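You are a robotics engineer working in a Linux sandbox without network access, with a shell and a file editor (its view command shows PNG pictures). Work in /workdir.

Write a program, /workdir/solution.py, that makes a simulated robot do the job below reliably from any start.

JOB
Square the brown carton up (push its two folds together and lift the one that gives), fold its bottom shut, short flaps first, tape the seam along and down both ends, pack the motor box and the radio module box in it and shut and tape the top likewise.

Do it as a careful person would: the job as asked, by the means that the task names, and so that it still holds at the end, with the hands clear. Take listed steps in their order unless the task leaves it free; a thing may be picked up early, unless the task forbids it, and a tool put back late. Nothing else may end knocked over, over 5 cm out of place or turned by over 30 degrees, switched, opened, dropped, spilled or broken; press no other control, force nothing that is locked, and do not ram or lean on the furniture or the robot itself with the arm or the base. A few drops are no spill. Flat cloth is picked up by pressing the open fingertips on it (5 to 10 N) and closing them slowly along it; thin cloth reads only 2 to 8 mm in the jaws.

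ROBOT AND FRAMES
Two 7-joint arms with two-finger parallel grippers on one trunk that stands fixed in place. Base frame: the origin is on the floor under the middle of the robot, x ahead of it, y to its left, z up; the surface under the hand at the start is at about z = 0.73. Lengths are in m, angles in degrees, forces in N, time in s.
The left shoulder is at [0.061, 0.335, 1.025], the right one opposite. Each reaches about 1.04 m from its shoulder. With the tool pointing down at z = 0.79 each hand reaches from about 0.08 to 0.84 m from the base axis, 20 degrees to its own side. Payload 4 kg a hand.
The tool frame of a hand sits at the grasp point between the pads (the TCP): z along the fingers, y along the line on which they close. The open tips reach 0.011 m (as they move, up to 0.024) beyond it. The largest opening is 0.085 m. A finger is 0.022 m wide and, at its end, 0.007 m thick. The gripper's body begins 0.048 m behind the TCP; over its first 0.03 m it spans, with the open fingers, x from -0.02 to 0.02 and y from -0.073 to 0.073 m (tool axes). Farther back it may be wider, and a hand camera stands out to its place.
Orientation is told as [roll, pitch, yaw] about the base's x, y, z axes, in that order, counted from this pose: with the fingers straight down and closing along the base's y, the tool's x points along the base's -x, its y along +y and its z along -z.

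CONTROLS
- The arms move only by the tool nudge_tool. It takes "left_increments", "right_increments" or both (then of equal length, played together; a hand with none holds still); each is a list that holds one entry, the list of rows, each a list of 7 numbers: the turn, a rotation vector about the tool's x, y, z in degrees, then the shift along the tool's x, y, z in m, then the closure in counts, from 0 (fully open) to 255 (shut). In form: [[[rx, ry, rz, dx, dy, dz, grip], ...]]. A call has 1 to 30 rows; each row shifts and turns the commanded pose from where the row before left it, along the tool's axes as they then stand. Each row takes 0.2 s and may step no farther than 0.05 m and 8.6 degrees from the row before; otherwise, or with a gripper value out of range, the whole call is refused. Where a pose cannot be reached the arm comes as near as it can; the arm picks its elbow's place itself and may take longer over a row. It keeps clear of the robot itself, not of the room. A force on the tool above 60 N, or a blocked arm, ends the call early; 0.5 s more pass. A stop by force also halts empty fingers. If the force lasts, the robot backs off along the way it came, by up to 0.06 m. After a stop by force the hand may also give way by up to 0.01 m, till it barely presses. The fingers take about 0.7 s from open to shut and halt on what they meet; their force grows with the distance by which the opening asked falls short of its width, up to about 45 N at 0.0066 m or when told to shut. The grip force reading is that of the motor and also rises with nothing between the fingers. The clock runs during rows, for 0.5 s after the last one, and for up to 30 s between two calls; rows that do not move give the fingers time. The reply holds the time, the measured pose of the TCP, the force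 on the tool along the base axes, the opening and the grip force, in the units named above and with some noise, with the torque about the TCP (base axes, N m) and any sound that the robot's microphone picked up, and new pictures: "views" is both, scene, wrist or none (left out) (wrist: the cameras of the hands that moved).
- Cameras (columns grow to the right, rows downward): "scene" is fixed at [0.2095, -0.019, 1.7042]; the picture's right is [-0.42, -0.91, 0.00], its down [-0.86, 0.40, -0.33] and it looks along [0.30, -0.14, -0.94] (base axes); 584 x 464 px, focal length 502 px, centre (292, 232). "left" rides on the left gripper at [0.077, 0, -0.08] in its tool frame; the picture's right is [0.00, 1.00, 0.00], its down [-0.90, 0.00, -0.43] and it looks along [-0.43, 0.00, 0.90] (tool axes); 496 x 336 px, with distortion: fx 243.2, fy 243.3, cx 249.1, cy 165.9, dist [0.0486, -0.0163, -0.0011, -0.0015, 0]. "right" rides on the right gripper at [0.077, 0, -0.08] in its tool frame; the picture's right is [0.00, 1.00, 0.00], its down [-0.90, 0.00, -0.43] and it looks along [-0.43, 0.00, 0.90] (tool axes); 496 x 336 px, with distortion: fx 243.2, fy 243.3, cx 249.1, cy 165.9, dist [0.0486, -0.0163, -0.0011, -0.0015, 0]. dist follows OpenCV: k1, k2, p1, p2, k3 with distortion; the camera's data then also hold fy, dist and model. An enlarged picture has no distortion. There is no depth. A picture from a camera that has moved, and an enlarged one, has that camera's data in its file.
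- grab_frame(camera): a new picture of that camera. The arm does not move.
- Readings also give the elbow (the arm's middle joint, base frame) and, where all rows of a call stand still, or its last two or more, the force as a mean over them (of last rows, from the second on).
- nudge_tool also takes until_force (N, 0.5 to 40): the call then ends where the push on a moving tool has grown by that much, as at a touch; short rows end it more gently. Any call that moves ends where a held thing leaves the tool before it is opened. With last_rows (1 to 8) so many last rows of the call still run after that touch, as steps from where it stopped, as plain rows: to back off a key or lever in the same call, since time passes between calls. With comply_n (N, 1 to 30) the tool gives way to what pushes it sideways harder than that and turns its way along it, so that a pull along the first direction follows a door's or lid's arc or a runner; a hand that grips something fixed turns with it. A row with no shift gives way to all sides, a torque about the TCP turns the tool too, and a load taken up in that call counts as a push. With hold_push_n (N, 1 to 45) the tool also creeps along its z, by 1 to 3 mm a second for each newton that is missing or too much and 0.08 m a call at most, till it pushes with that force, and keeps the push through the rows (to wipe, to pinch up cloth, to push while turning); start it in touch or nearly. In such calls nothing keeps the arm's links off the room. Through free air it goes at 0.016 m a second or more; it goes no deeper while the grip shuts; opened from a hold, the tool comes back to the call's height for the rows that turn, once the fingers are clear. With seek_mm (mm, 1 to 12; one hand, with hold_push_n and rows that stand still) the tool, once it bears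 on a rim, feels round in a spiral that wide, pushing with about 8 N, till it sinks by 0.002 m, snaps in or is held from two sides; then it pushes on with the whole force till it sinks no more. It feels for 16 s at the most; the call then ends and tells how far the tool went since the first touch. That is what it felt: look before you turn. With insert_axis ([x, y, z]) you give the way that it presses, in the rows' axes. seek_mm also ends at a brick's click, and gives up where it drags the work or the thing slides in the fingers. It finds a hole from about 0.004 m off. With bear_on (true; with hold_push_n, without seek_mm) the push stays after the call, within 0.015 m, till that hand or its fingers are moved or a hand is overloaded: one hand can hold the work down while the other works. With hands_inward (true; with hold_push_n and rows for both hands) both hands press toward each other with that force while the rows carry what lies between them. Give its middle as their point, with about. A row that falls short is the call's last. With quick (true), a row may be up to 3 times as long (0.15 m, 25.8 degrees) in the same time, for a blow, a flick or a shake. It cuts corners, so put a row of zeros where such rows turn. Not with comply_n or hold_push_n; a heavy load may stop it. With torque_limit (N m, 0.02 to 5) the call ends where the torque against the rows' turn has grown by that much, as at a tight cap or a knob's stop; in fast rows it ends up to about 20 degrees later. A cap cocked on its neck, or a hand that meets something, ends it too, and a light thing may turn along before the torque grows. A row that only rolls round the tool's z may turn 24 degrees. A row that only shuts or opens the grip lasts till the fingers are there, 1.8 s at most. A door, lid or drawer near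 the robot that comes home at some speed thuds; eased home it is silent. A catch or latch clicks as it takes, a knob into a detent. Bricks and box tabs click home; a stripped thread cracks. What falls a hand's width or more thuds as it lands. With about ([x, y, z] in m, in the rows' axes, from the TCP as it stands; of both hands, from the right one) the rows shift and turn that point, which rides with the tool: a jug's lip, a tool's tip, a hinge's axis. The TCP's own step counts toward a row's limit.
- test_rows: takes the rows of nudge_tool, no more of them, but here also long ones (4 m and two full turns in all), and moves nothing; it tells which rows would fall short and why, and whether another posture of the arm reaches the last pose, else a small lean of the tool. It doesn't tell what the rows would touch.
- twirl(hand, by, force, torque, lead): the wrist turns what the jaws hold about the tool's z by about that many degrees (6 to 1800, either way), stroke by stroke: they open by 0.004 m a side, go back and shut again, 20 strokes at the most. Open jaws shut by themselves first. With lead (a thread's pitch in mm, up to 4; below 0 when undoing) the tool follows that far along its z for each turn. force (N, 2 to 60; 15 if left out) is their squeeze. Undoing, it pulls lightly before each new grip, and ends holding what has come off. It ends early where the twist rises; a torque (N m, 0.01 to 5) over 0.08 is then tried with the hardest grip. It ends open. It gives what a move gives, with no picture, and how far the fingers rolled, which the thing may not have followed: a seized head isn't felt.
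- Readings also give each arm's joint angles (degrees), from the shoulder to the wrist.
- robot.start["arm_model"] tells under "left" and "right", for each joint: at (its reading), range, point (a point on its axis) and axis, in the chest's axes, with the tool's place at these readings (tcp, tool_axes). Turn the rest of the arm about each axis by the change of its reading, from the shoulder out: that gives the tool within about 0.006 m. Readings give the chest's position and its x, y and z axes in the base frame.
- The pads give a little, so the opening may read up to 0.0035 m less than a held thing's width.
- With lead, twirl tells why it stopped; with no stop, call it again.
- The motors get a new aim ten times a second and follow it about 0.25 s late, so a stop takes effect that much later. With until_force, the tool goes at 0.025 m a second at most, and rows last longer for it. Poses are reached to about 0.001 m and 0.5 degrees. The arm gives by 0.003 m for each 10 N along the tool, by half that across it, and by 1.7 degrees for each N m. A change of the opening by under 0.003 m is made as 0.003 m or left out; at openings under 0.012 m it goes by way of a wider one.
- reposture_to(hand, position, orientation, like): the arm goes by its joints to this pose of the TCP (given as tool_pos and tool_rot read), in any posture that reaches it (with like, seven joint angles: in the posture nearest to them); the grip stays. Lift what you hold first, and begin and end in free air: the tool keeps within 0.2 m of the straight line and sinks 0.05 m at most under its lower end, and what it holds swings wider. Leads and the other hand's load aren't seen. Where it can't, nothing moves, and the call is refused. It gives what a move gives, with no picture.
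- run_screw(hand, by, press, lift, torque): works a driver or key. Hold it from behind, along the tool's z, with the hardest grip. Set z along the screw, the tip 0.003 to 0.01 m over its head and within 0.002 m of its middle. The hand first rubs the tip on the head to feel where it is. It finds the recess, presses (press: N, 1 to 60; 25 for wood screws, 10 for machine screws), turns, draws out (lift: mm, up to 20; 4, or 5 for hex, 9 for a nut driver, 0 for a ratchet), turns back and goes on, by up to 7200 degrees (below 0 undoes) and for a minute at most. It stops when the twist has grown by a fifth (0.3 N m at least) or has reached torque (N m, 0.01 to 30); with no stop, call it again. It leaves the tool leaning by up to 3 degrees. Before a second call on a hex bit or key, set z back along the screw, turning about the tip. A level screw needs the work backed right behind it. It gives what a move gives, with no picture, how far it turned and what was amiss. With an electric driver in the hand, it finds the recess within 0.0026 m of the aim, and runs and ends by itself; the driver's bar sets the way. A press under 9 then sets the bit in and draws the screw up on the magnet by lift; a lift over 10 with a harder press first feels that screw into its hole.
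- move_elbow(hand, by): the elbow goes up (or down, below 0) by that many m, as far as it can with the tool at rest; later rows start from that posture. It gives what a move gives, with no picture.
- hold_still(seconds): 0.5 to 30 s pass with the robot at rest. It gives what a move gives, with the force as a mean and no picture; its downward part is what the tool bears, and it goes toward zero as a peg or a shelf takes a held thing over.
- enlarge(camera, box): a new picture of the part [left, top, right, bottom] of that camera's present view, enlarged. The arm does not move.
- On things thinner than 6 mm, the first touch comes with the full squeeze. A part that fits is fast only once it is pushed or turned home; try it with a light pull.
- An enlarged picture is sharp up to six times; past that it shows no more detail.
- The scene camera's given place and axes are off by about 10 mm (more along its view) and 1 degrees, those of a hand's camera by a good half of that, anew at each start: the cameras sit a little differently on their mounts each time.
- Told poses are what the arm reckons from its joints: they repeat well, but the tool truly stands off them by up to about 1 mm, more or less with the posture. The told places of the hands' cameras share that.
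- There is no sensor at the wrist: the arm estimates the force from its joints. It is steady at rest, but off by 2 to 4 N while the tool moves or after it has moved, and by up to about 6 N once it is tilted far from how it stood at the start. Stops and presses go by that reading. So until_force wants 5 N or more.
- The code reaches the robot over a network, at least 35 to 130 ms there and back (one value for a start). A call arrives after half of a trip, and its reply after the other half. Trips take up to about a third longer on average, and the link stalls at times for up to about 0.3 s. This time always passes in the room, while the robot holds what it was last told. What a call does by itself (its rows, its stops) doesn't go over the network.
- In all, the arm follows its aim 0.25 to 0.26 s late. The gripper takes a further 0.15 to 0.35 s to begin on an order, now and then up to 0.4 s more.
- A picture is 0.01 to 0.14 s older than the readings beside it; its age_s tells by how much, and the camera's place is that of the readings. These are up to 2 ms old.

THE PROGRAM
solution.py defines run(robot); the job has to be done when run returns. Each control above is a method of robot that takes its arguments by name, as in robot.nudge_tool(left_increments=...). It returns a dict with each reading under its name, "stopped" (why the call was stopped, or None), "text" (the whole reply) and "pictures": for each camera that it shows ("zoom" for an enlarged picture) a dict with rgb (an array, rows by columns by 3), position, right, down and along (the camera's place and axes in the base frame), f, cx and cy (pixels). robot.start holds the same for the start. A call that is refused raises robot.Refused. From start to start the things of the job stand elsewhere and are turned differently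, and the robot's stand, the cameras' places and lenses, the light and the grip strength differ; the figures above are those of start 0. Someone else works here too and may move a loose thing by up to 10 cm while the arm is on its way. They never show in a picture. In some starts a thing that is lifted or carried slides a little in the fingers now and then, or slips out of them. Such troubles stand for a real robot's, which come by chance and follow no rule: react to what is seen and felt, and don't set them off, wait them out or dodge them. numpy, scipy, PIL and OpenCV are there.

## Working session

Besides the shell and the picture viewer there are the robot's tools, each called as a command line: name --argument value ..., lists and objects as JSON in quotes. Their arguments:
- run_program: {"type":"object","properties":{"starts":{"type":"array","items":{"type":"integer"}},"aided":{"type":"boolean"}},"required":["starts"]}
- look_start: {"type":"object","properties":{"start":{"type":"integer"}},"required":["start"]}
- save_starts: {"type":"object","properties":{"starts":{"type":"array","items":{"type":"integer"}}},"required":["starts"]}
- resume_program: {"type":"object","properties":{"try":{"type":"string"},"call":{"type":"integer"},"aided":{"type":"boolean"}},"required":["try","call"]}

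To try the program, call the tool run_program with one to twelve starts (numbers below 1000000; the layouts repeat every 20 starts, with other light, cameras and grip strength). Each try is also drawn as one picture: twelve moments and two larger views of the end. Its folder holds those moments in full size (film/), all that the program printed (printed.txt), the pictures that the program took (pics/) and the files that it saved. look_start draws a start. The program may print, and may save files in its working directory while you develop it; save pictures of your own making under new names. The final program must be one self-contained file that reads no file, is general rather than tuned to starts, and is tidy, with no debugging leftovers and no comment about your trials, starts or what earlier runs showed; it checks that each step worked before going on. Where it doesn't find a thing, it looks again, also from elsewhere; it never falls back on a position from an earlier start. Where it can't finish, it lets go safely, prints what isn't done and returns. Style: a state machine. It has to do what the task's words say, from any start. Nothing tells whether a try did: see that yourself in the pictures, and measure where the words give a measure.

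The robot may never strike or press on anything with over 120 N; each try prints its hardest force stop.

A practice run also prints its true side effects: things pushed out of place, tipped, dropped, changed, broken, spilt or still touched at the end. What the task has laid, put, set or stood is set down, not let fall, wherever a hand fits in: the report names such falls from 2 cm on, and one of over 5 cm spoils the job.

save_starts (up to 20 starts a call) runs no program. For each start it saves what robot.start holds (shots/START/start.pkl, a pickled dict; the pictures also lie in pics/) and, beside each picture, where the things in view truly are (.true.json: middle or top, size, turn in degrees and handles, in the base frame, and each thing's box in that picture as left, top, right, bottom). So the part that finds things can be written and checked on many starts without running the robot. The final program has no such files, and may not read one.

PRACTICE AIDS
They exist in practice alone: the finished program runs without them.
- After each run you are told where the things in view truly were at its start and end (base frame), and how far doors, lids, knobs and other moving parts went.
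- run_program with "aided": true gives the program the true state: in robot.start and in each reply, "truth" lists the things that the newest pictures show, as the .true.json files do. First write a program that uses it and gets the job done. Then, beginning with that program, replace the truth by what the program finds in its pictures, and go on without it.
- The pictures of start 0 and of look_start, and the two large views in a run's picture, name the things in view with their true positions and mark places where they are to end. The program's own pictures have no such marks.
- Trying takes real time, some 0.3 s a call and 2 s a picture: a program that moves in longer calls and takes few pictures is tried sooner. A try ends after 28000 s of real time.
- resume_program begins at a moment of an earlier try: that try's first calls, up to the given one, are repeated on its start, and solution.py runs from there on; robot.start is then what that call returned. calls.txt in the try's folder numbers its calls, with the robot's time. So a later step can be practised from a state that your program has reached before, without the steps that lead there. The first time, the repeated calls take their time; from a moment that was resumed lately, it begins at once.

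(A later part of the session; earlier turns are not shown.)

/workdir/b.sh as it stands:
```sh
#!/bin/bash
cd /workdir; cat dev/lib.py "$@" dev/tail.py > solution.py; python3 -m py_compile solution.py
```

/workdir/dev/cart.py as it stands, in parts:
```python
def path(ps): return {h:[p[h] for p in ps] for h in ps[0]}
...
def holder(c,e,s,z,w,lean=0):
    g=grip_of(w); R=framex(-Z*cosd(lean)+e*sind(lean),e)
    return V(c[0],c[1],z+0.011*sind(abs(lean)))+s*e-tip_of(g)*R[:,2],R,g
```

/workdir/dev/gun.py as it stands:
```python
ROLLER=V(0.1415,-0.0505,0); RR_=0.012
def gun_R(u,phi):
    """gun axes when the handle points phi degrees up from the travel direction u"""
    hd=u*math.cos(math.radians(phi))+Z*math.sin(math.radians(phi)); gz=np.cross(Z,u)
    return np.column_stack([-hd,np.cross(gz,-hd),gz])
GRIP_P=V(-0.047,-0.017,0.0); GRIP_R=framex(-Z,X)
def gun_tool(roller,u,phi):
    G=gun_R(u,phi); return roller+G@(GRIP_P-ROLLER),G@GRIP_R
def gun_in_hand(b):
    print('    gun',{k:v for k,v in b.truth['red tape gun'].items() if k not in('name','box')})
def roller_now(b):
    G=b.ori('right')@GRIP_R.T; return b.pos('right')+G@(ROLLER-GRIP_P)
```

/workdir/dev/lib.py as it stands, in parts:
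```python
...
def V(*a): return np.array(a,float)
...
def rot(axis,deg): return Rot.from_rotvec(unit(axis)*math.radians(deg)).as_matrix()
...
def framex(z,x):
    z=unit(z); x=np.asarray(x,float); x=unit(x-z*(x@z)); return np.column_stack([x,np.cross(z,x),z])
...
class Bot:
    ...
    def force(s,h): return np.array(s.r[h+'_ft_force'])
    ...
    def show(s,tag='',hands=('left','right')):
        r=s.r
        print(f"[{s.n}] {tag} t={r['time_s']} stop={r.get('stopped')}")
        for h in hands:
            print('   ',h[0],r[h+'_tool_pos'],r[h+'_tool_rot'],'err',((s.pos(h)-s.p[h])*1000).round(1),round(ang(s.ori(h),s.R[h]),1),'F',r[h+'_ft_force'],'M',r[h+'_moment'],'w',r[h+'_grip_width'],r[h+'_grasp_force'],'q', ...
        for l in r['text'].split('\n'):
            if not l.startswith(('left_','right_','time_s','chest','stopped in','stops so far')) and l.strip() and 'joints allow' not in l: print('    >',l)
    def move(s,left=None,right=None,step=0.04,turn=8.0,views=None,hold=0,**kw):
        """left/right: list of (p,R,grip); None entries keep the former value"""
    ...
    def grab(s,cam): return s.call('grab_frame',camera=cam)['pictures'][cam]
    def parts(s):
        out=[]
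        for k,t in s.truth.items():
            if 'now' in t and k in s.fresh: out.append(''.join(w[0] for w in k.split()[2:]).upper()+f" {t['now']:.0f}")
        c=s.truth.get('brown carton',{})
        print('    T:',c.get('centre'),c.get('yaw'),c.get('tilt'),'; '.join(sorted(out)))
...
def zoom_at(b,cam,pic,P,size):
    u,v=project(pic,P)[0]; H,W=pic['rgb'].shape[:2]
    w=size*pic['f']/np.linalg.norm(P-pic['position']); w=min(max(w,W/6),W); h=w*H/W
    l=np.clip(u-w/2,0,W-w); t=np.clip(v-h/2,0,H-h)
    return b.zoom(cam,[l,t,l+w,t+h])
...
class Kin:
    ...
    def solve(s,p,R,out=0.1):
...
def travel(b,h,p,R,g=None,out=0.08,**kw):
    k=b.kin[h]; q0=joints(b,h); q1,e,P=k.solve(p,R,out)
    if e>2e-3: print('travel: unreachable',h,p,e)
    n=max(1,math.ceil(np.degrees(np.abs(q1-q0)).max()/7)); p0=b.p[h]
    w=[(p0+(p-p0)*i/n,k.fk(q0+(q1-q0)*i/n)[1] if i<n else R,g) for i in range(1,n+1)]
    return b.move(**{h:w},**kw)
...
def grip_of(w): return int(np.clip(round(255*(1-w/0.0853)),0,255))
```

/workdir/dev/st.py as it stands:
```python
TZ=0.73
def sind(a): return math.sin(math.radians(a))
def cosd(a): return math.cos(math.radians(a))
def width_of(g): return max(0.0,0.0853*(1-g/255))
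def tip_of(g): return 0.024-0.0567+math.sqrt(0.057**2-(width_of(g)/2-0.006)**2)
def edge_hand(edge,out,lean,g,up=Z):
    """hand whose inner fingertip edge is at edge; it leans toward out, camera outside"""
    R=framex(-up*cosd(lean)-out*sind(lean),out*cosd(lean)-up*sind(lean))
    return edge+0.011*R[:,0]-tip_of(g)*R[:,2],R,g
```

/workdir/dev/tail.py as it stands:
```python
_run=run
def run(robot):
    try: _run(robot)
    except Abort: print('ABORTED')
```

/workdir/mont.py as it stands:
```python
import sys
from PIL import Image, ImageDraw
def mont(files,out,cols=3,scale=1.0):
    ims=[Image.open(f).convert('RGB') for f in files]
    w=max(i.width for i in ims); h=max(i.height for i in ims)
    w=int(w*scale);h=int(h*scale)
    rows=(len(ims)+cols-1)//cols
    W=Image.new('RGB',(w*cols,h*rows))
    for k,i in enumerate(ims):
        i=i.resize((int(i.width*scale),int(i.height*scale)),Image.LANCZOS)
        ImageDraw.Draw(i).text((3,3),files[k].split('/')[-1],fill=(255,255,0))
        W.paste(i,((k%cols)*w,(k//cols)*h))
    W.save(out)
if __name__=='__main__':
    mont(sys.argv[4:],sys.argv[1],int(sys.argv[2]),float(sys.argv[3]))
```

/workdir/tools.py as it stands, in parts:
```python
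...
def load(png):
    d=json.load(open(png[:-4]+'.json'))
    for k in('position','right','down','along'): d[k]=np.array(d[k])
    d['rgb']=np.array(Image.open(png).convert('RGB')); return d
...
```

View /workdir/view/m.png

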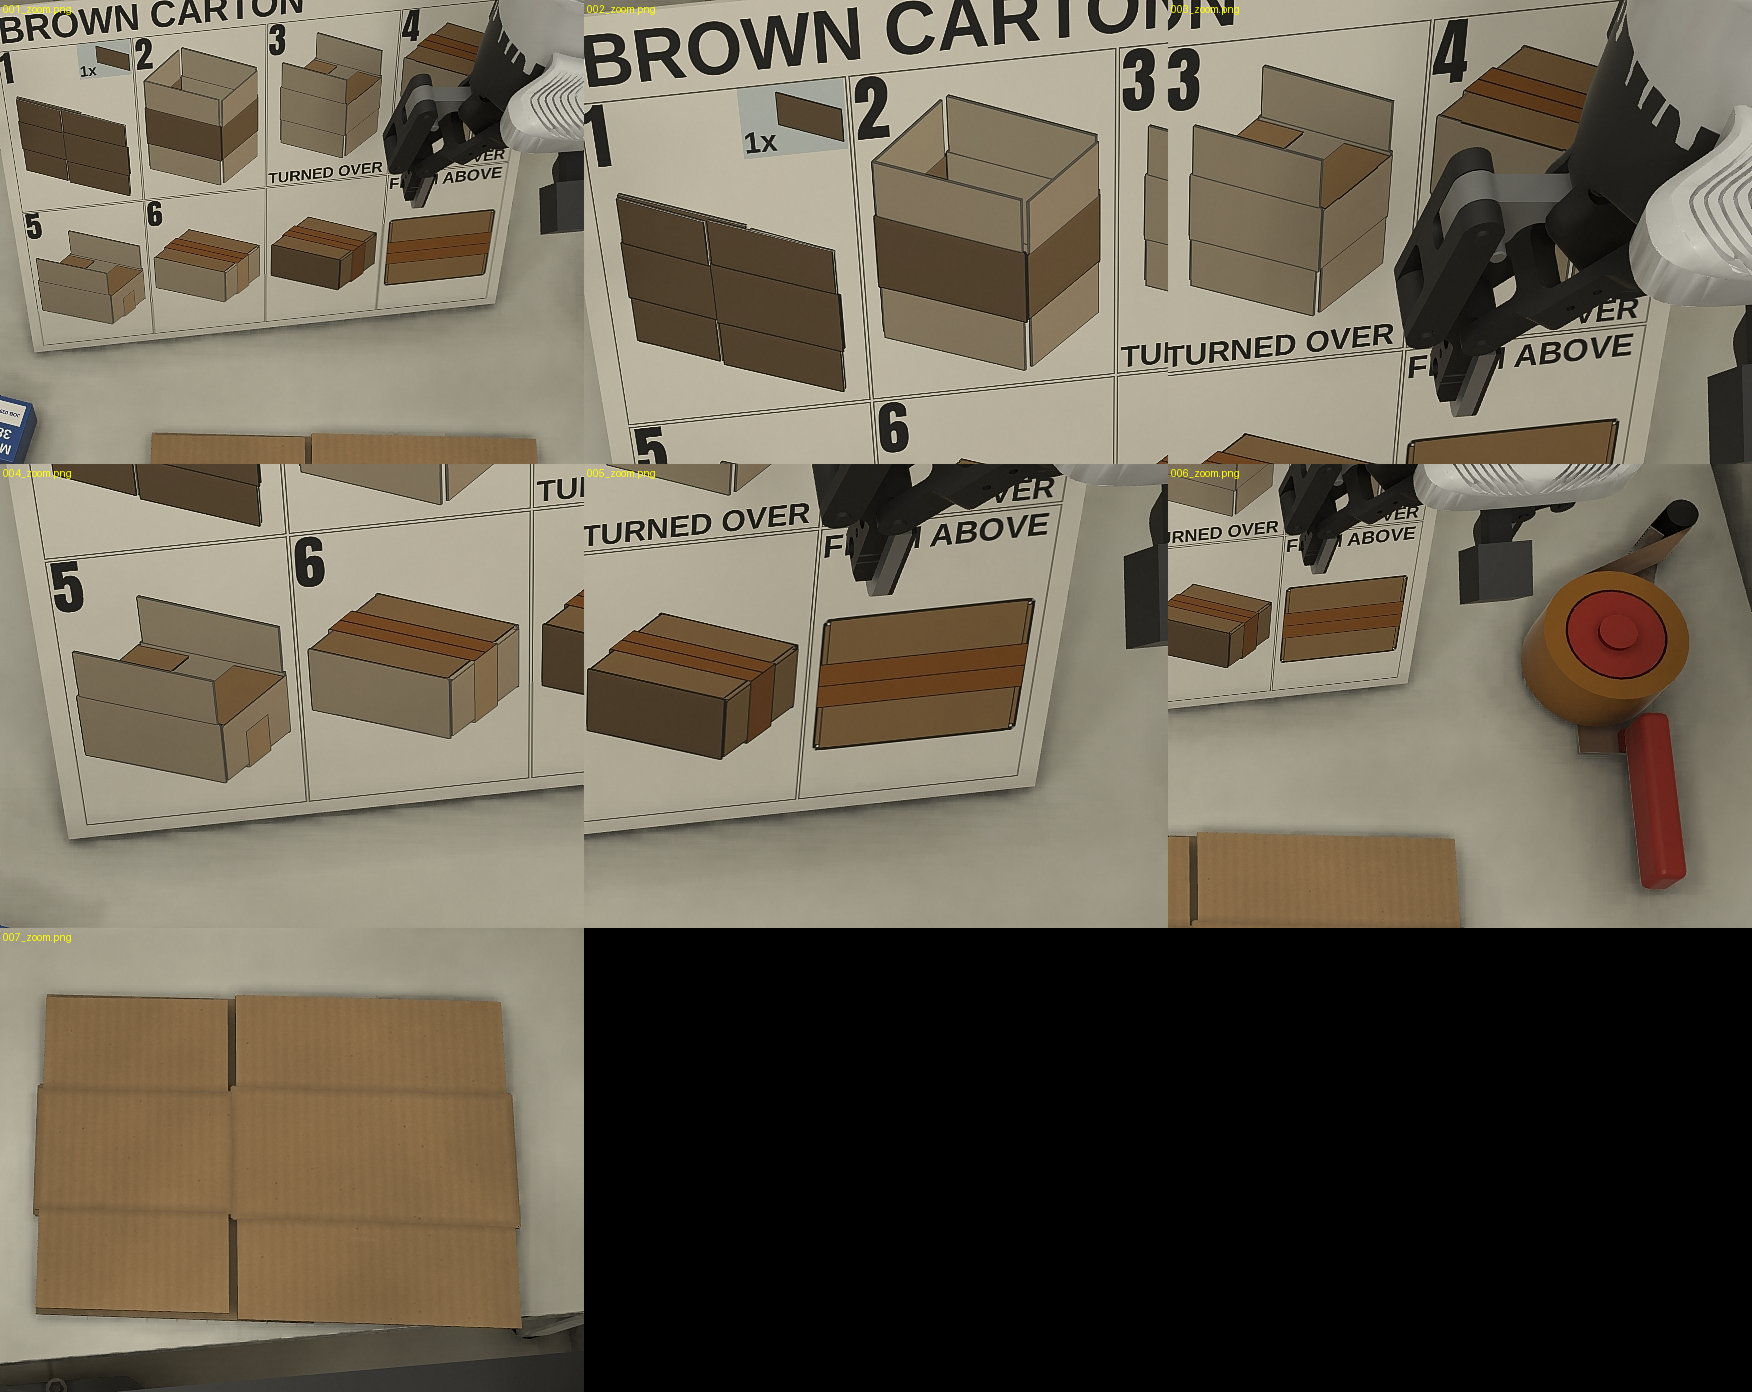

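```bash
cd /workdir; cat > dev/off.py <<'EOF'
import sys; sys.path.insert(0,'/workdir/dev')
exec(open('/workdir/dev/lib.py').read())
for f in('st','gun','cart'): exec(open(f'/workdir/dev/{f}.py').read())
S0=pickle.load(open('/workdir/shots/0/start.pkl','rb'))
KIN={h:Kin(S0,h) for h in('left','right')}
def chk(h,poses,tag='',out=0.1):
    for i,t in enumerate(poses):
        q,e,P=KIN[h].solve(t[0],t[1],out)
        w=t[0]-0.31*t[1][:,2]
        print(tag,i,'p',t[0].round(3),'reach %.3f'%np.linalg.norm(w-KIN[h].pt[1]),'err %.4f'%e,np.degrees(q).round().astype(int),'elbow',P[3].round(2))
EOF
cat > /tmp/a.py <<'EOF'
exec(open('/workdir/dev/off.py').read())
e=rot(Z,15)@X; n=np.cross(Z,e); c=V(0.491,-0.062,0.899); u=-e
print(KIN['right'].lo*57.3,KIN['right'].hi*57.3)
g0=V(0.511,-0.629,0.759); G=np.eye(3); p=g0+G@GRIP_P; R=G@GRIP_R
chk('right',[(p,R),(p+0.15*Z,R),(V(0.5,-0.45,0.9),R)],'pick')
for roll in(0,30,60,90):
    chk('right',[(V(0.5,-0.42,0.92+0.001*roll),rot(X,roll)@R)],'roll%d'%roll)
chk('right',[gun_tool(c+0.15*e+0.03*Z,u,105),gun_tool(c+0.116*e-0.05*Z,u,105),gun_tool(c+0.1*e+0.012*Z,u,100),gun_tool(c+0.012*Z,u,70),gun_tool(c-0.1*e+0.012*Z,u,50),gun_tool(c-0.116*e-0.06*Z,u,45),gun_tool(c-0.116*e-0.06*Z,u,20)],'tape')
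print(gun_tool(c+0.15*e+0.03*Z,u,105))
EOF
python3 /tmp/a.py
```

```text
[-175.0129 -126.0093 -175.0129    2.0001 -175.0129 -117.0086 -175.0129] [175.0129 126.0093 175.0129 145.0107 175.0129 117.0086 175.0129]
pick 0 p [ 0.464 -0.646  0.759] reach 0.515 err 0.0000 [-48  49 -16  92  18  42  23] elbow [ 0.27 -0.57  1.3 ]
pick 1 p [ 0.464 -0.646  0.909] reach 0.549 err 0.0000 [-51  37 -22  84  14  62  27] elbow [ 0.21 -0.53  1.36]
pick 2 p [ 0.5  -0.45  0.9 ] reach 0.495 err 0.0000 [-35  32 -29  97  18  56  -1] elbow [ 0.24 -0.46  1.38]
roll0 0 p [ 0.5  -0.42  0.92] reach 0.496 err 0.0000 [-33  30 -32  96  18  59  -5] elbow [ 0.23 -0.45  1.39]
roll30 0 p [ 0.5  -0.42  0.95] reach 0.541 err 0.0000 [-44  36 -24  86 -14  73  28] elbow [ 0.23 -0.5   1.37]
roll60 0 p [ 0.5  -0.42  0.98] reach 0.578 err 0.0000 [-48  48 -16  77 -35  94  43] elbow [ 0.27 -0.57  1.31]
roll90 0 p [ 0.5  -0.42  1.01] reach 0.595 err 0.0000 [-48  62 -12  73 -52 113  48] elbow [ 0.3  -0.61  1.22]
tape 0 p [ 0.714 -0.002  1.102] reach 0.743 err 0.0131 [   3   83   66    2   23 -102   68] elbow [ 0.48 -0.32  1.07]
tape 1 p [ 0.681 -0.011  1.022] reach 0.706 err 0.0001 [ -2  76 -14  35 -72  98 -85] elbow [ 0.47 -0.35  1.13]
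tape 2 p [ 0.651 -0.019  1.091] reach 0.678 err 0.0000 [ -4  65 -15  47 -72  97 -79] elbow [ 0.44 -0.36  1.2 ]
tape 3 p [ 0.459 -0.071  1.1  ] reach 0.490 err 0.0000 [-19  44 -22  98 -67  90 -23] elbow [ 0.33 -0.43  1.33]
tape 4 p [ 0.302 -0.113  1.077] reach 0.339 err 0.0000 [-33  37 -25 127 -59  86  17] elbow [ 0.27 -0.47  1.36]
tape 5 p [ 0.273 -0.12   0.996] reach 0.311 err 0.0000 [-31  50 -19 133 -56  78  38] elbow [ 0.33 -0.5   1.3 ]
tape 6 p [ 0.219 -0.135  0.935] reach 0.278 err 0.0000 [-36  63 -15 139 -50  67  77] elbow [ 0.36 -0.55  1.22]
(array([ 0.7143, -0.0022,  1.1024]), array([[-0.25  , -0.933 , -0.2588],
       [-0.067 , -0.25  ,  0.9659],
       [-0.9659,  0.2588,  0.    ]]))
```

```bash
cd /workdir; cat > dev/e11.py <<'EOF'
def run(robot):
    b=Bot(robot); b.g={'left':grip_of(0.055),'right':255}
    e=rot(Z,15)@X; n=np.cross(Z,e); c=V(0.491,-0.062,0.899); u=-e
    b.move(left=[holder(c,e,-0.04,0.91,0.055),holder(c,e,-0.04,0.94,0.075),holder(c,e,-0.04,0.97,0.075)],step=0.01)
    def hd(s,z,w):
        p,R,g=holder(c,e,s,z,w); return p,R@rot(Z,180),g
    travel(b,'left',*hd(-0.06,0.97,0.075)); b.move(left=[hd(-0.06,0.94,0.075),hd(-0.06,0.91,0.06),hd(-0.06,0.889,0.06)],step=0.004,hold=2,views='scene'); b.show('hold',['left']); b.parts()
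    g0=V(0.511,-0.629,0.759); G=np.eye(3); p=g0+G@GRIP_P; R=G@GRIP_R
    travel(b,'right',p+0.15*Z,R,grip_of(0.06))
    b.move(right=[(p,),(None,None,255)],step=0.02,hold=4); b.show('grip',['right'])
    b.move(right=[(p+0.12*Z,),(V(0.47,-0.45,0.93),)],step=0.02)
    ro=c+0.14*e+0.03*Z
    p1,R1=gun_tool(ro,u,92)
    b.move(right=[(V(0.48,-0.33,1.06),gun_tool(ro,u,40)[1]),(p1+0.02*Z-0.12*n,R1),(p1,R1)],step=0.025,turn=6,views='scene'); b.show('ready',['right']); gun_in_hand(b)
    b.move(right=gun_tool(c+0.13*e-0.06*Z,u,92),step=0.01,views='scene'); b.show('near'); 
    def look(tag):
        b.show(tag); b.parts(); print('    roller',(roller_now(b)-c)@np.column_stack([e,n,Z])); zoom_at(b,'scene',b.grab('scene'),c+0.03*e,0.4)
    b.move(right=gun_tool(c+0.106*e-0.06*Z,u,92),step=0.003,hold=3); look('press')
    b.move(right=gun_tool(c+0.106*e-0.005*Z,u,92),step=0.004,hold=3); look('up')
    b.move(right=[gun_tool(c+0.104*e+0.006*(e*cosd(a)+Z*sind(a)),u,92) for a in(0,30,60,90)]+[gun_tool(c+0.06*e+0.006*Z,u,92)],step=0.004,hold=3); look('top')
    print(b.truth['red tape gun'], b.fresh)
EOF
./b.sh dev/st.py dev/gun.py dev/cart.py dev/e11.py
```

```text
(no output)
```

resume_program --try "024_start0" --call 60 --aided true

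```text
start 0: the program ran to its end; ended at 234 s after 18 calls; force stops 0; side effects: carton back bottom is still touched; carton front bottom is still touched; tape gun is still touched; picture: runs/026_start0/film.png
truly, at the start (base frame, m): brown carton middle [0.425, -0.204, 0.732], turned -88.0 degrees; motor box middle [0.496, 0.079, 0.75], turned 68.0 degrees; brown carton inside top [0.383, -0.205, 0.803], turned -88.0 degrees; radio module box middle [0.693, 0.027, 0.746], turned 99.0 degrees; brown carton back wall middle [0.429, -0.344, 0.741], turned to 178.0 degrees (shut 90.0, open 0.0); brown carton back top flap middle [0.513, -0.342, 0.741], turned to 0.0 degrees (shut 90.0, open 0.0); brown carton front top flap middle [0.509, -0.202, 0.732], turned to 0.0 degrees (shut 90.0, open 0.0); brown carton back bottom flap middle [0.345, -0.346, 0.741], turned to 0.0 degrees (shut 90.0, open 0.0); brown carton left wall middle [0.424, -0.174, 0.738], turned to 2.0 degrees (shut 90.0, open 0.0); brown carton left top flap middle [0.504, -0.172, 0.738], turned to 0.0 degrees (shut 90.0, open 0.0); folded orange t-shirt middle [0.49, 0.268, 0.761], turned -89.0 degrees; brown carton front bottom flap middle [0.341, -0.206, 0.732], turned to 0.0 degrees (shut 90.0, open 0.0); brown carton left bottom flap middle [0.345, -0.176, 0.738], turned to 0.0 degrees (shut 90.0, open 0.0); carton leaflet middle [0.827, -0.284, 0.863], turned -94.0 degrees; red tape gun middle [0.511, -0.629, 0.759], turned 0.0 degrees
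truly, at the end (base frame, m): brown carton middle [0.469, 0.006, 0.849], turned -165.0 degrees; motor box middle [0.69, 0.218, 0.75], turned 90.0 degrees; brown carton inside top [0.488, -0.064, 0.891], turned -165.0 degrees; radio module box middle [0.693, 0.027, 0.746], turned 99.0 degrees; brown carton right bottom flap middle [0.423, -0.082, 0.893], turned to 90.0 degrees (shut 90.0, open 0.0); brown carton back bottom flap middle [0.496, -0.099, 0.9], turned to 86.0 degrees (shut 90.0, open 0.0); brown carton front bottom flap middle [0.478, -0.029, 0.897], turned to 90.3 degrees (shut 90.0, open 0.0); red tape gun middle [0.616, -0.031, 1.053], turned 16.0 degrees; brown carton right wall middle [0.389, -0.091, 0.849], turned to 89.2 degrees (shut 90.0, open 0.0); brown carton back wall middle [0.505, -0.133, 0.849], turned to 90.8 degrees (shut 90.0, open 0.0); brown carton left bottom flap middle [0.551, -0.046, 0.893], turned to 90.0 degrees (shut 90.0, open 0.0); brown carton right top flap middle [0.389, -0.09, 0.769], turned to 0.1 degrees (shut 90.0, open 0.0); brown carton front top flap middle [0.469, 0.006, 0.765], turned to -0.1 degrees (shut 90.0, open 0.0); folded orange t-shirt middle [0.489, 0.27, 0.761], turned -90.0 degrees; folded orange t-shirt middle [0.493, 0.274, 0.74], turned -92.0 degrees; carton leaflet middle [0.827, -0.284, 0.863], turned -94.0 degrees
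truly, parts that move: brown carton back wall turns from 90 (shut) to 0 (open) degrees: 178 at the start, 90.7 to 178 on the way, 90.8 at the end; brown carton back top flap turns from 90 (shut) to 0 (open) degrees: 0 at the start, 0 to 4.7 on the way, 3.1 at the end; brown carton front top flap turns from 90 (shut) to 0 (open) degrees: 0 at the start, -1.2 to 1.4 on the way, -0.1 at the end; brown carton back bottom flap turns from 90 (shut) to 0 (open) degrees: 0 at the start, 0 to 90.3 on the way, 86 at the end; brown carton left wall turns from 90 (shut) to 0 (open) degrees: 2 at the start, 2 to 89.3 on the way, 89.2 at the end; brown carton left top flap turns from 90 (shut) to 0 (open) degrees: 0 at the start, 0 to 0 on the way, 0 at the end; brown carton front bottom flap turns from 90 (shut) to 0 (open) degrees: 0 at the start, 0 to 90.3 on the way, 90.3 at the end; brown carton left bottom flap turns from 90 (shut) to 0 (open) degrees: 0 at the start, 0 to 90 on the way, 90 at the end
 -0.0795, 0.9183] [-0.5, -0.5, 15.1] err [ 0.2 -0.6  0. ] 0.0 F [-0.1, 0.9, 7.3] M [0.02, 0.13, -0.05] w 0.0607 1.7 q [27, 44, -40, 74, 29, 70, 96]
    r [0.6545, -0.0194, 1.0243] [88.2, -88.0, 16.7] err [-0.8 -1.4 -1.9] 0.1 F [1.6, 0.1, -4.1] M [0.2, -0.08, 0.28] w 0.0221 45.1 q [-10, 74, -37, 46, -51, 87, -69]
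[10] press t=224.4 stop=None
    l [0.4325, -0.08, 0.9183] [-0.5, -0.4, 15.1] err [-0.5 -1.1  0. ] 0.1 F [-1.6, 1.1, 7.6] M [-0.08, 0.05, 0.01] w 0.0607 2.1 q [27, 44, -40, 74, 29, 70, 96]
    r [0.6341, -0.0256, 1.0264] [78.2, -89.5, 26.7] err [ 2.  -1.4  0.2] 1.5 F [4.9, 1.3, -3.2] M [0.45, -1.0, -0.03] w 0.0221 44.9 q [-13, 72, -38, 54, -51, 84, -65]
    T: [0.472, 0.007, 0.849] -165.0 90 BBF 85; BTF 3; BW 91; FBF 90; FTF -0; LBF 90; LTF 0; LW 89; RBF 90; RTF 0; RW 89
    roller [ 0.1125 -0.0022 -0.0608]
[13] up t=228.7 stop=None
    l [0.4319, -0.0802, 0.9184] [-0.5, -0.4, 15.1] err [-1.1 -1.3  0.1] 0.1 F [-2.5, 1.0, 7.8] M [-0.08, 0.06, 0.02] w 0.0607 2.5 q [27, 44, -40, 74, 29, 70, 96]
    r [0.6334, -0.0256, 1.0805] [70.1, -89.4, 34.8] err [ 1.3 -1.4 -0.7] 1.5 F [4.4, 1.6, -6.4] M [0.69, -0.84, -0.19] w 0.0221 45.3 q [-13, 67, -39, 53, -52, 85, -70]
    > heard: rip, rip
    T: [0.472, 0.007, 0.849] -165.0 90 BBF 85; BTF 3; BW 91; FBF 90; FTF -0; LBF 90; LTF 0; LW 89; RBF 90; RTF 0; RW 89
    roller [ 0.1116 -0.0023 -0.0067]
[16] top t=233.4 stop=None
    l [0.43, -0.0813, 0.9175] [-0.6, -0.2, 14.9] err [-3.  -2.4 -0.8] 0.4 F [-3.6, -0.2, 5.6] M [-0.04, 0.14, 0.06] w 0.0607 2.1 q [27, 44, -40, 74, 28, 70, 96]
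    r [0.5919, -0.0372, 1.0962] [-97.3, -88.6, -158.1] err [ 4.3 -1.1  4. ] 3.4 F [9.6, 3.3, 0.4] M [1.12, -1.73, -0.02] w 0.0251 44.6 q [-18, 62, -42, 66, -53, 81, -63]
    > heard: rip
    T: [0.469, 0.006, 0.849] -165.0 90 BBF 86; BTF 3; BW 91; FBF 90; FTF -0; LBF 90; LTF 0; LW 89; RBF 90; RTF 0; RW 89
    roller [ 0.075  -0.0014  0.0079]
{'name': 'red tape gun', 'centre': [0.616, -0.031, 1.053], 'size': [0.307, 0.125, 0.058], 'yaw': 16.0, 'tilt': 90, 'foot_top_z': [0.891, 1.214], 'handles': [[0.585, -0.039, 1.142]]} {'brown carton right top flap', 'brown carton front top flap', 'brown carton left bottom flap', 'brown carton', 'brown carton right bottom flap', 'brown carton inside', 'brown carton front bottom flap', 'brown carton right wall', 'radio module box', 'brown carton back bottom flap', 'brown carton left wall', 'brown carton left top flap', 'brown carton back wall', 'brown carton back top flap', 'motor box', 'red tape gun'}
```

```bash
cd /workdir; cat runs/026_start0/printed.txt | head -14| cut -c1-260; ls runs/026_start0/pics | grep png; python3 mont.py view/m.png 3 1.0 runs/026_start0/pics/*zoom.png
```

```text
    (went on: stopped in row 23 (left hand): the held thing left the tool; the comma )
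[3] hold t=198.2 stop=stopped in row 23 (left hand): the held thing left the tool; the commanded pose is now the measured one
    l [0.433, -0.0789, 0.9183] [-0.5, -0.5, 15.1] err [0. 0. 0.] 0.0 F [0.2, 1.2, 6.8] M [-0.06, 0.11, -0.11] w 0.0607 1.4 q [27, 44, -40, 74, 29, 70, 96]
    T: [0.474, 0.006, 0.849] -165.0 90 BBF 87; BTF 5; BW 91; FBF 88; FTF -1; LBF 90; LTF 0; LW 89; RBF 90; RTF 0; RW 89
[5] grip t=205.7 stop=None
    r [0.4643, -0.6464, 0.759] [0.1, -0.3, 179.9] err [ 0.3 -0.4  0. ] 0.3 F [-2.6, 0.5, 2.5] M [0.05, 0.22, 0.12] w 0.0221 44.9 q [-54, 51, -27, 91, 31, 45, 12]
[8] ready t=218.9 stop=None
    r [0.664, -0.0162, 1.1148] [86.4, -88.1, 18.5] err [-0.9 -0.8 -1.4] 0.2 F [1.9, 0.8, -3.7] M [0.11, -0.25, 0.34] w 0.0221 44.5 q [-9, 69, -39, 40, -52, 89, -80]
    gun {'centre': [0.679, -0.012, 1.069], 'size': [0.307, 0.125, 0.058], 'yaw': -156.0, 'tilt': 90, 'foot_top_z': [0.913, 1.224], 'handles': [[0.666, -0.015, 1.163]]}
[9] near t=221.6 stop=None
    l [0.4332, -0.0795, 0.9183] [-0.5, -0.5, 15.1] err [ 0.2 -0.6  0. ] 0.0 F [-0.1, 0.9, 7.3] M [0.02, 0.13, -0.05] w 0.0607 1.7 q [27, 44, -40, 74, 29, 70, 96]
    r [0.6545, -0.0194, 1.0243] [88.2, -88.0, 16.7] err [-0.8 -1.4 -1.9] 0.1 F [1.6, 0.1, -4.1] M [0.2, -0.08, 0.28] w 0.0221 45.1 q [-10, 74, -37, 46, -51, 87, -69]
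[10] press t=224.4 stop=None
    l [0.4325, -0.08, 0.9183] [-0.5, -0.4, 15.1] err [-0.5 -1.1  0. ] 0.1 F [-1.6, 1.1, 7.6] M [-0.08, 0.05, 0.01] w 0.0607 2.1 q [27, 44, -40, 74, 29, 70, 96]
095_scene.png
098_scene.png
104_scene.png
105_scene.png
107_scene.png
108_zoom.png
110_scene.png
111_zoom.png
113_scene.png
114_zoom.png
```

View /workdir/view/m.png

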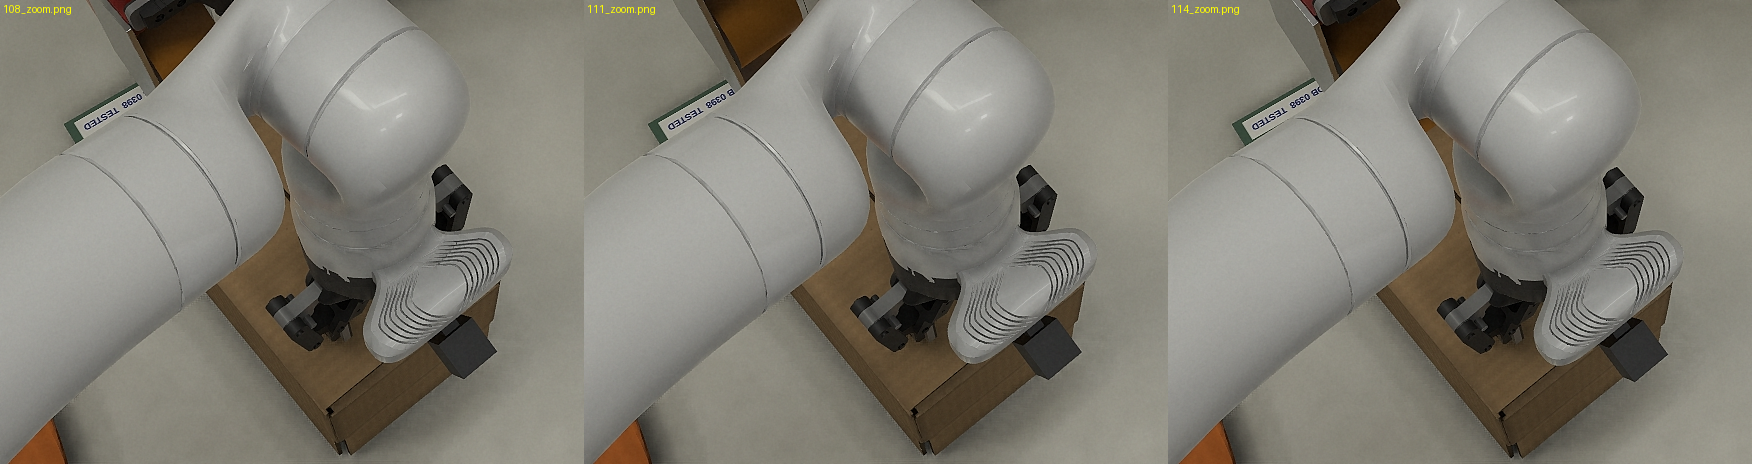

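View /workdir/runs/026_start0/film.png

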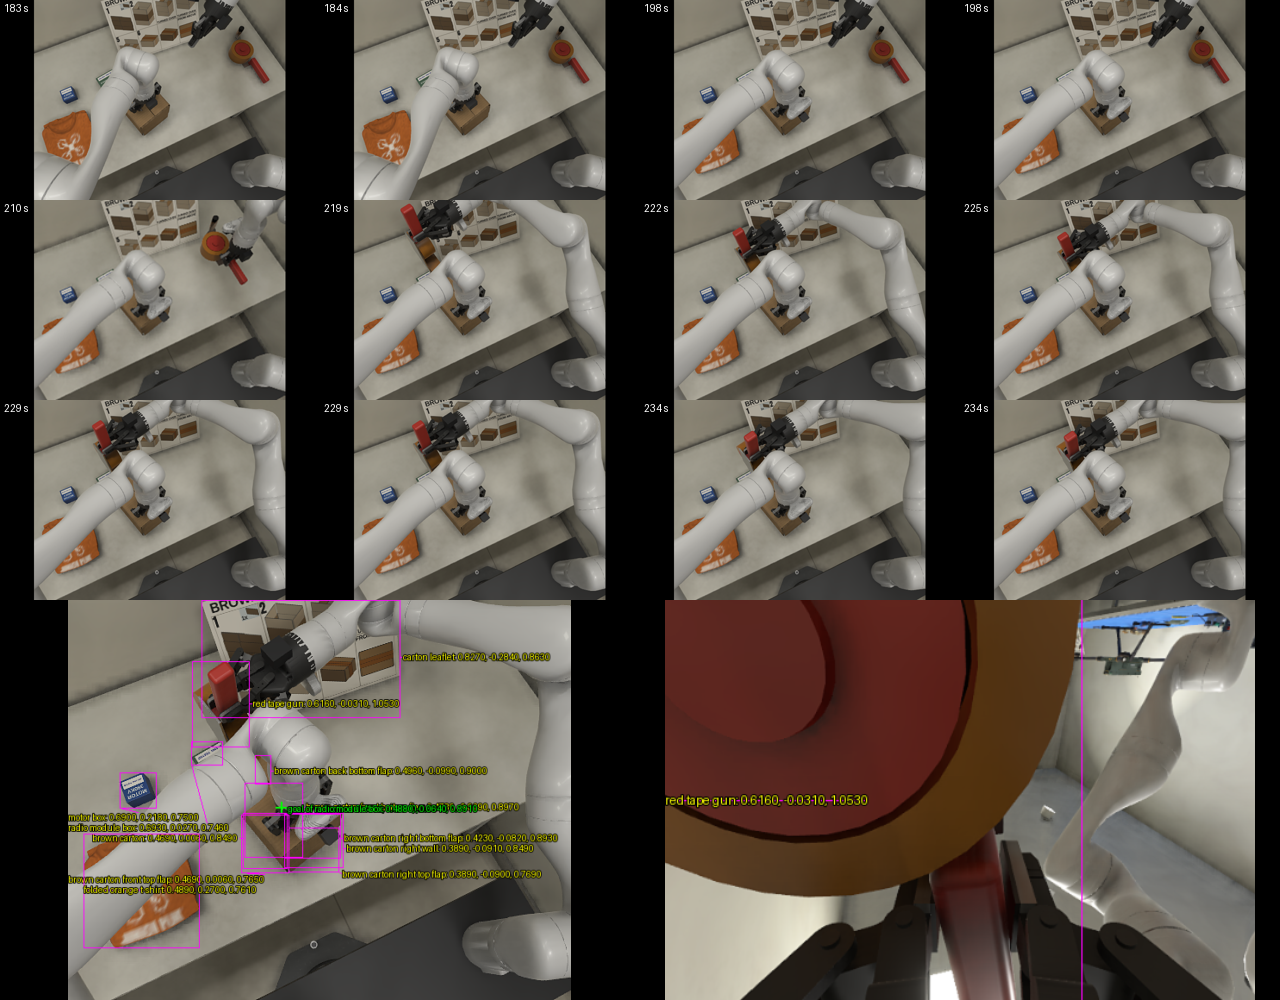

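```bash
cd /workdir; tail -8 runs/026_start0/calls.txt; cat >> dev/gun.py <<'EOF'
def gun_true(b,c,e):
    t=b.truth['red tape gun']; B=np.column_stack([e,np.cross(Z,e),Z])
    g=(V(*t['centre'])-c)@B; d=(V(*t['handles'][0])-V(*t['centre']))@B
    phi=math.degrees(math.atan2(d[2],-d[0]))+10.25
    G=gun_R(-X,phi); return g+G@ROLLER,round(phi,1)
def side_hold(c,e,s,y,z,lean,w=0.085):
    n=np.cross(Z,e); g=grip_of(w); R=framex(-Z*cosd(lean)-n*sind(lean),Z)
    return c+s*e+y*n+z*Z+0.011*R[:,0]-tip_of(g)*R[:,2],R,g
EOF
cat > dev/e12.py <<'EOF'
def run(robot):
    b=Bot(robot); b.g={'left':grip_of(0.06),'right':255}
    e=rot(Z,15)@X; n=np.cross(Z,e); c=V(0.491,-0.062,0.899); u=-e; B=np.column_stack([e,n,Z])
    def look(tag):
        r=b.r; print(tag,r['time_s'],'FR',(b.force('right')@B).round(1),'M',(V(*r['right_moment'])@B).round(2),'w',r['right_grip_width'],'FL',(b.force('left')@B).round(1),'roller',(roller_now(b)-c)@B,*gun_true(b,c,e),[l for l in r['text'].split('\n') if 'heard' in l]); b.parts()
    def go(s,z,phi,step=0.005):
        b.move(right=gun_tool(c+s*e+z*Z,u,phi),step=step,turn=3,hold=2,views='scene'); look('%.3f %.3f %d'%(s,z,phi))
    go(0.108,0.012,92); go(0.1,0.02,92); go(0.08,0.02,92); go(0.075,0.012,92); go(0.07,0.009,95); go(0.045,0.009,100)
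    p=b.p['left']; b.move(left=(p+0.05*Z,),step=0.01,views='scene'); look('left up')
    b.move(left=(p+0.07*Z+0.16*n-0.03*e,))
    travel(b,'left',*side_hold(c,e,0.0,0.12,0.06,55))
    b.move(left=side_hold(c,e,0.0,0.055,0.02,55),views='both'); look('left near')
    b.move(left=side_hold(c,e,0.0,0.055,-0.006,55),step=0.004,hold=2,views='both'); look('left on'); b.show('',['left'])
    for s,phi in((0.0,85),(-0.05,60),(-0.095,35)):
        go(s,0.008,phi); b.grab('left')
    go(-0.112,0.004,30); go(-0.113,-0.02,25); go(-0.113,-0.06,25); b.grab('left')
EOF
./b.sh dev/st.py dev/gun.py dev/cart.py dev/e12.py
```

```text
71 224.5 s grab_frame
72 224.7 s enlarge
73 228.7 s nudge_tool
74 228.8 s grab_frame
75 229.0 s enlarge
76 233.4 s nudge_tool
77 233.6 s grab_frame
78 233.7 s enlarge
```

resume_program --try "026_start0" --call 73 --aided true

```text
start 0: the program ran to its end; ended at 275 s after 21 calls; force stops 0; side effects: carton front bottom is still touched; tape gun is still touched; picture: runs/027_start0/film.png
truly, at the start (base frame, m): brown carton middle [0.425, -0.204, 0.732], turned -88.0 degrees; motor box middle [0.496, 0.079, 0.75], turned 68.0 degrees; brown carton inside top [0.383, -0.205, 0.803], turned -88.0 degrees; radio module box middle [0.693, 0.027, 0.746], turned 99.0 degrees; brown carton back wall middle [0.429, -0.344, 0.741], turned to 178.0 degrees (shut 90.0, open 0.0); brown carton back top flap middle [0.513, -0.342, 0.741], turned to 0.0 degrees (shut 90.0, open 0.0); brown carton front top flap middle [0.509, -0.202, 0.732], turned to 0.0 degrees (shut 90.0, open 0.0); brown carton back bottom flap middle [0.345, -0.346, 0.741], turned to 0.0 degrees (shut 90.0, open 0.0); brown carton left wall middle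 [0.424, -0.174, 0.738], turned to 2.0 degrees (shut 90.0, open 0.0); brown carton left top flap middle [0.504, -0.172, 0.738], turned to 0.0 degrees (shut 90.0, open 0.0); folded orange t-shirt middle [0.49, 0.268, 0.761], turned -89.0 degrees; brown carton front bottom flap middle [0.341, -0.206, 0.732], turned to 0.0 degrees (shut 90.0, open 0.0); brown carton left bottom flap middle [0.345, -0.176, 0.738], turned to 0.0 degrees (shut 90.0, open 0.0); carton leaflet middle [0.827, -0.284, 0.863], turned -94.0 degrees; red tape gun middle [0.511, -0.629, 0.759], turned 0.0 degrees
truly, at the end (base frame, m): brown carton middle [0.472, 0.007, 0.849], turned -165.0 degrees; motor box middle [0.69, 0.218, 0.75], turned 90.0 degrees; brown carton inside top [0.491, -0.063, 0.891], turned -165.0 degrees; radio module box middle [0.693, 0.027, 0.746], turned 99.0 degrees; brown carton front bottom flap middle [0.482, -0.028, 0.897], turned to 90.1 degrees (shut 90.0, open 0.0); red tape gun middle [0.273, -0.119, 0.954], turned 15.0 degrees; brown carton left bottom flap middle [0.554, -0.045, 0.893], turned to 89.7 degrees (shut 90.0, open 0.0); brown carton right bottom flap middle [0.426, -0.08, 0.893], turned to 89.7 degrees (shut 90.0, open 0.0); brown carton back bottom flap middle [0.499, -0.098, 0.897], turned to 89.9 degrees (shut 90.0, open 0.0); brown carton left wall middle [0.589, -0.037, 0.849], turned to 89.1 degrees (shut 90.0, open 0.0); brown carton right wall middle [0.392, -0.089, 0.849], turned to 89.1 degrees (shut 90.0, open 0.0); brown carton back wall middle [0.508, -0.133, 0.849], turned to 90.9 degrees (shut 90.0, open 0.0); brown carton front top flap middle [0.472, 0.007, 0.765], turned to -0.7 degrees (shut 90.0, open 0.0); brown carton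 right top flap middle [0.392, -0.089, 0.769], turned to 0.1 degrees (shut 90.0, open 0.0); folded orange t-shirt middle [0.489, 0.27, 0.761], turned -90.0 degrees
truly, parts that move: brown carton back wall turns from 90 (shut) to 0 (open) degrees: 178 at the start, 90.7 to 178 on the way, 90.9 at the end; brown carton back top flap turns from 90 (shut) to 0 (open) degrees: 0 at the start, 0 to 4.7 on the way, 2.3 at the end; brown carton front top flap turns from 90 (shut) to 0 (open) degrees: 0 at the start, -1.2 to 1.4 on the way, -0.7 at the end; brown carton back bottom flap turns from 90 (shut) to 0 (open) degrees: 0 at the start, 0 to 90.3 on the way, 89.9 at the end; brown carton left wall turns from 90 (shut) to 0 (open) degrees: 2 at the start, 2 to 89.3 on the way, 89.1 at the end; brown carton left top flap turns from 90 (shut) to 0 (open) degrees: 0 at the start, 0 to 0 on the way, 0 at the end; brown carton front bottom flap turns from 90 (shut) to 0 (open) degrees: 0 at the start, 0 to 90.3 on the way, 90.1 at the end; brown carton left bottom flap turns from 90 (shut) to 0 (open) degrees: 0 at the start, 0 to 90 on the way, 89.7 at the end
F 90; FTF 0; LBF 90; LTF 0; LW 89; RBF 90; RTF 0; RW 89
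left near 247.1 FR [ 1.1 -0.2 -3.8] M [ 0.06 -0.38  0.08] w 0.0221 FL [0.1 2.8 0.3] roller [0.0394 0.0011 0.0116] [0.0435 0.0014 0.0107] 100.2 []
    T: [0.472, 0.008, 0.849] -165.0 90 BBF 90; BTF 2; BW 91; FBF 90; FTF 0; LBF 90; LTF 0; LW 89; RBF 90; RTF 0; RW 89
left on 249.5 FR [ 1.2 -0.  -4.2] M [ 0.09 -0.41  0.08] w 0.0221 FL [-0.3  1.6 18.2] roller [0.0395 0.0012 0.0116] [0.0413 0.0017 0.0115] 100.8 []
    T: [0.473, 0.007, 0.849] -165.0 90 BBF 90; BTF 2; BW 91; FBF 90; FTF -1; LBF 90; LTF 0; LW 89; RBF 90; RTF 0; RW 89
[11]  t=249.5 stop=None
    l [0.478, -0.0061, 0.9133] [-0.1, 55.4, 105.0] err [2.  0.1 4.9] 0.4 F [-0.7, 1.5, 18.2] M [0.0, 0.1, 0.08] w 0.0855 4.1 q [-28, 57, -68, 120, -44, -4, 110]
0.000 0.008 85 254.4 FR [ 1.6  0.4 -5.1] M [ 0.29 -0.22  0.14] w 0.0221 FL [-0.5  2.2 18.4] roller [-0.0059  0.0008  0.0119] [-0.0035  0.0006  0.0132] 85.8 ['heard: rip']
    T: [0.472, 0.007, 0.849] -165.0 90 BBF 90; BTF 2; BW 91; FBF 90; FTF -1; LBF 90; LTF 0; LW 89; RBF 90; RTF 0; RW 89
-0.050 0.008 60 261.0 FR [ 1.4  0.7 -4. ] M [ 0.01 -0.32  0.2 ] w 0.0221 FL [-0.5  2.2 18.5] roller [-0.0566  0.0016  0.012 ] [-0.0555  0.0006  0.0137] 61.1 ['heard: rip, rip']
    T: [0.472, 0.007, 0.849] -165.0 90 BBF 90; BTF 2; BW 91; FBF 90; FTF -1; LBF 90; LTF 0; LW 89; RBF 90; RTF 0; RW 89
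-0.095 0.008 35 267.2 FR [ 1.2  0.3 -3.2] M [ 0.09 -0.09  0.27] w 0.0221 FL [-0.5  2.3 18.4] roller [-0.1012  0.0004  0.0139] [-0.1    -0.      0.0163] 35.8 ['heard: rip, rip']
    T: [0.472, 0.007, 0.849] -165.0 90 BBF 90; BTF 2; BW 91; FBF 90; FTF -1; LBF 90; LTF 0; LW 89; RBF 90; RTF 0; RW 89
-0.112 0.004 30 269.8 FR [ 0.6  0.6 -4.2] M [ 0.21 -0.2   0.03] w 0.0221 FL [-0.4  2.6 18.5] roller [-0.1178  0.0008  0.0102] [-0.1168  0.0012  0.0125] 30.6 []
    T: [0.472, 0.007, 0.849] -165.0 90 BBF 90; BTF 2; BW 91; FBF 90; FTF -1; LBF 90; LTF 0; LW 89; RBF 90; RTF 0; RW 89
-0.113 -0.020 25 272.4 FR [ 0.4 -0.1 -4.9] M [ 0.31 -0.13  0.23] w 0.0221 FL [-0.3  2.6 18.5] roller [-0.119   0.002  -0.0141] [-0.1185  0.0011 -0.0116] 25.6 []
    T: [0.472, 0.007, 0.849] -165.0 90 BBF 90; BTF 2; BW 91; FBF 90; FTF -1; LBF 90; LTF 0; LW 89; RBF 90; RTF 0; RW 89
-0.113 -0.060 25 275.0 FR [ 1.2 -0.7 -4.1] M [-0.02  0.04  0.25] w 0.0221 FL [-0.4  2.4 18.4] roller [-0.1203  0.0023 -0.0539] [-0.1203  0.0014 -0.0524] 26.0 []
    T: [0.472, 0.007, 0.849] -165.0 90 BBF 90; BTF 2; BW 91; FBF 90; FTF -1; LBF 90; LTF 0; LW 89; RBF 90; RTF 0; RW 89
```

```bash
cd /workdir; cat runs/027_start0/printed.txt | head -16| cut -c1-260; ls runs/027_start0/pics | grep png| tr '\n' ' '; python3 mont.py view/m.png 3 1.0 runs/027_start0/pics/*left.png $(ls runs/027_start0/pics/*scene.png | sed -n '7p;8p;$p')
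```

```text
0.108 0.012 92 230.5 FR [ 1.  -0.1 -5.8] M [ 0.29 -0.3   0.  ] w 0.0221 FL [-1.3  1.6  7.5] roller [0.1028 0.0007 0.013 ] [0.1046 0.0012 0.0141] 92.8 []
    T: [0.472, 0.007, 0.849] -165.0 90 BBF 85; BTF 3; BW 91; FBF 90; FTF -0; LBF 90; LTF 0; LW 89; RBF 90; RTF 0; RW 89
0.100 0.020 92 232.2 FR [ 0.8 -0.  -5.2] M [ 0.44 -0.28 -0.13] w 0.0221 FL [-1.4  1.5  7.6] roller [0.0941 0.0007 0.0212] [0.0963 0.0013 0.0221] 92.8 []
    T: [0.472, 0.007, 0.849] -165.0 90 BBF 85; BTF 3; BW 91; FBF 90; FTF -0; LBF 90; LTF 0; LW 89; RBF 90; RTF 0; RW 89
0.080 0.020 92 234.0 FR [ 1.4 -1.1 -4.2] M [ 0.2  -0.17  0.05] w 0.0221 FL [-1.2  1.6  7.6] roller [0.0747 0.0004 0.0216] [0.078  0.0011 0.0219] 92.6 []
    T: [0.472, 0.007, 0.849] -165.0 90 BBF 85; BTF 3; BW 91; FBF 90; FTF -0; LBF 90; LTF 0; LW 89; RBF 90; RTF 0; RW 89
0.075 0.012 92 235.5 FR [ 0.6  0.  -1.2] M [ 0.1  -0.15  0.02] w 0.0221 FL [-1.6  1.8  6.2] roller [0.0697 0.0015 0.0141] [0.0727 0.0015 0.014 ] 92.7 []
    T: [0.472, 0.007, 0.849] -165.0 90 BBF 88; BTF 3; BW 91; FBF 90; FTF -0; LBF 90; LTF 0; LW 89; RBF 90; RTF 0; RW 89
0.070 0.009 95 236.9 FR [ 0.9  0.4 -3.2] M [0.29 0.01 0.07] w 0.0221 FL [-1.4  1.9  5.9] roller [0.0625 0.0008 0.0115] [0.0661 0.0012 0.0114] 95.9 []
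    T: [0.472, 0.007, 0.849] -165.0 90 BBF 90; BTF 3; BW 91; FBF 90; FTF -0; LBF 90; LTF 0; LW 89; RBF 90; RTF 0; RW 89
0.045 0.009 100 238.6 FR [ 1.3  0.8 -4.5] M [ 0.35 -0.29  0.05] w 0.0221 FL [-1.5  2.   5.8] roller [0.0401 0.0008 0.0115] [0.0433 0.0004 0.0117] 100.2 ['heard: rip']
    T: [0.472, 0.007, 0.849] -165.0 90 BBF 90; BTF 3; BW 91; FBF 90; FTF -0; LBF 90; LTF 0; LW 89; RBF 90; RTF 0; RW 89
left up 240.2 FR [ 1.3  0.9 -4.6] M [ 0.35 -0.29  0.05] w 0.0221 FL [-0.1  1.3 -0.3] roller [0.0402 0.001  0.0117] [0.0433 0.0004 0.0117] 100.2 []
    T: [0.472, 0.008, 0.849] -165.0 90 BBF 90; BTF 2; BW 91; FBF 90; FTF 0; LBF 90; LTF 0; LW 89; RBF 90; RTF 0; RW 89
left near 247.1 FR [ 1.1 -0.2 -3.8] M [ 0.06 -0.38  0.08] w 0.0221 FL [0.1 2.8 0.3] roller [0.0394 0.0011 0.0116] [0.0435 0.0014 0.0107] 100.2 []
    T: [0.472, 0.008, 0.849] -165.0 90 BBF 90; BTF 2; BW 91; FBF 90; FTF 0; LBF 90; LTF 0; LW 89; RBF 90; RTF 0; RW 89
114_scene.png 115_scene.png 116_scene.png 117_scene.png 118_scene.png 119_scene.png 120_scene.png 123_left.png 123_scene.png 124_left.png 124_scene.png 125_scene.png 126_left.png 127_scene.png 128_left.png 129_scene.png 130_left.png 131_scene.png 132_scene.png 133_scene.png 134_left.png 
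```

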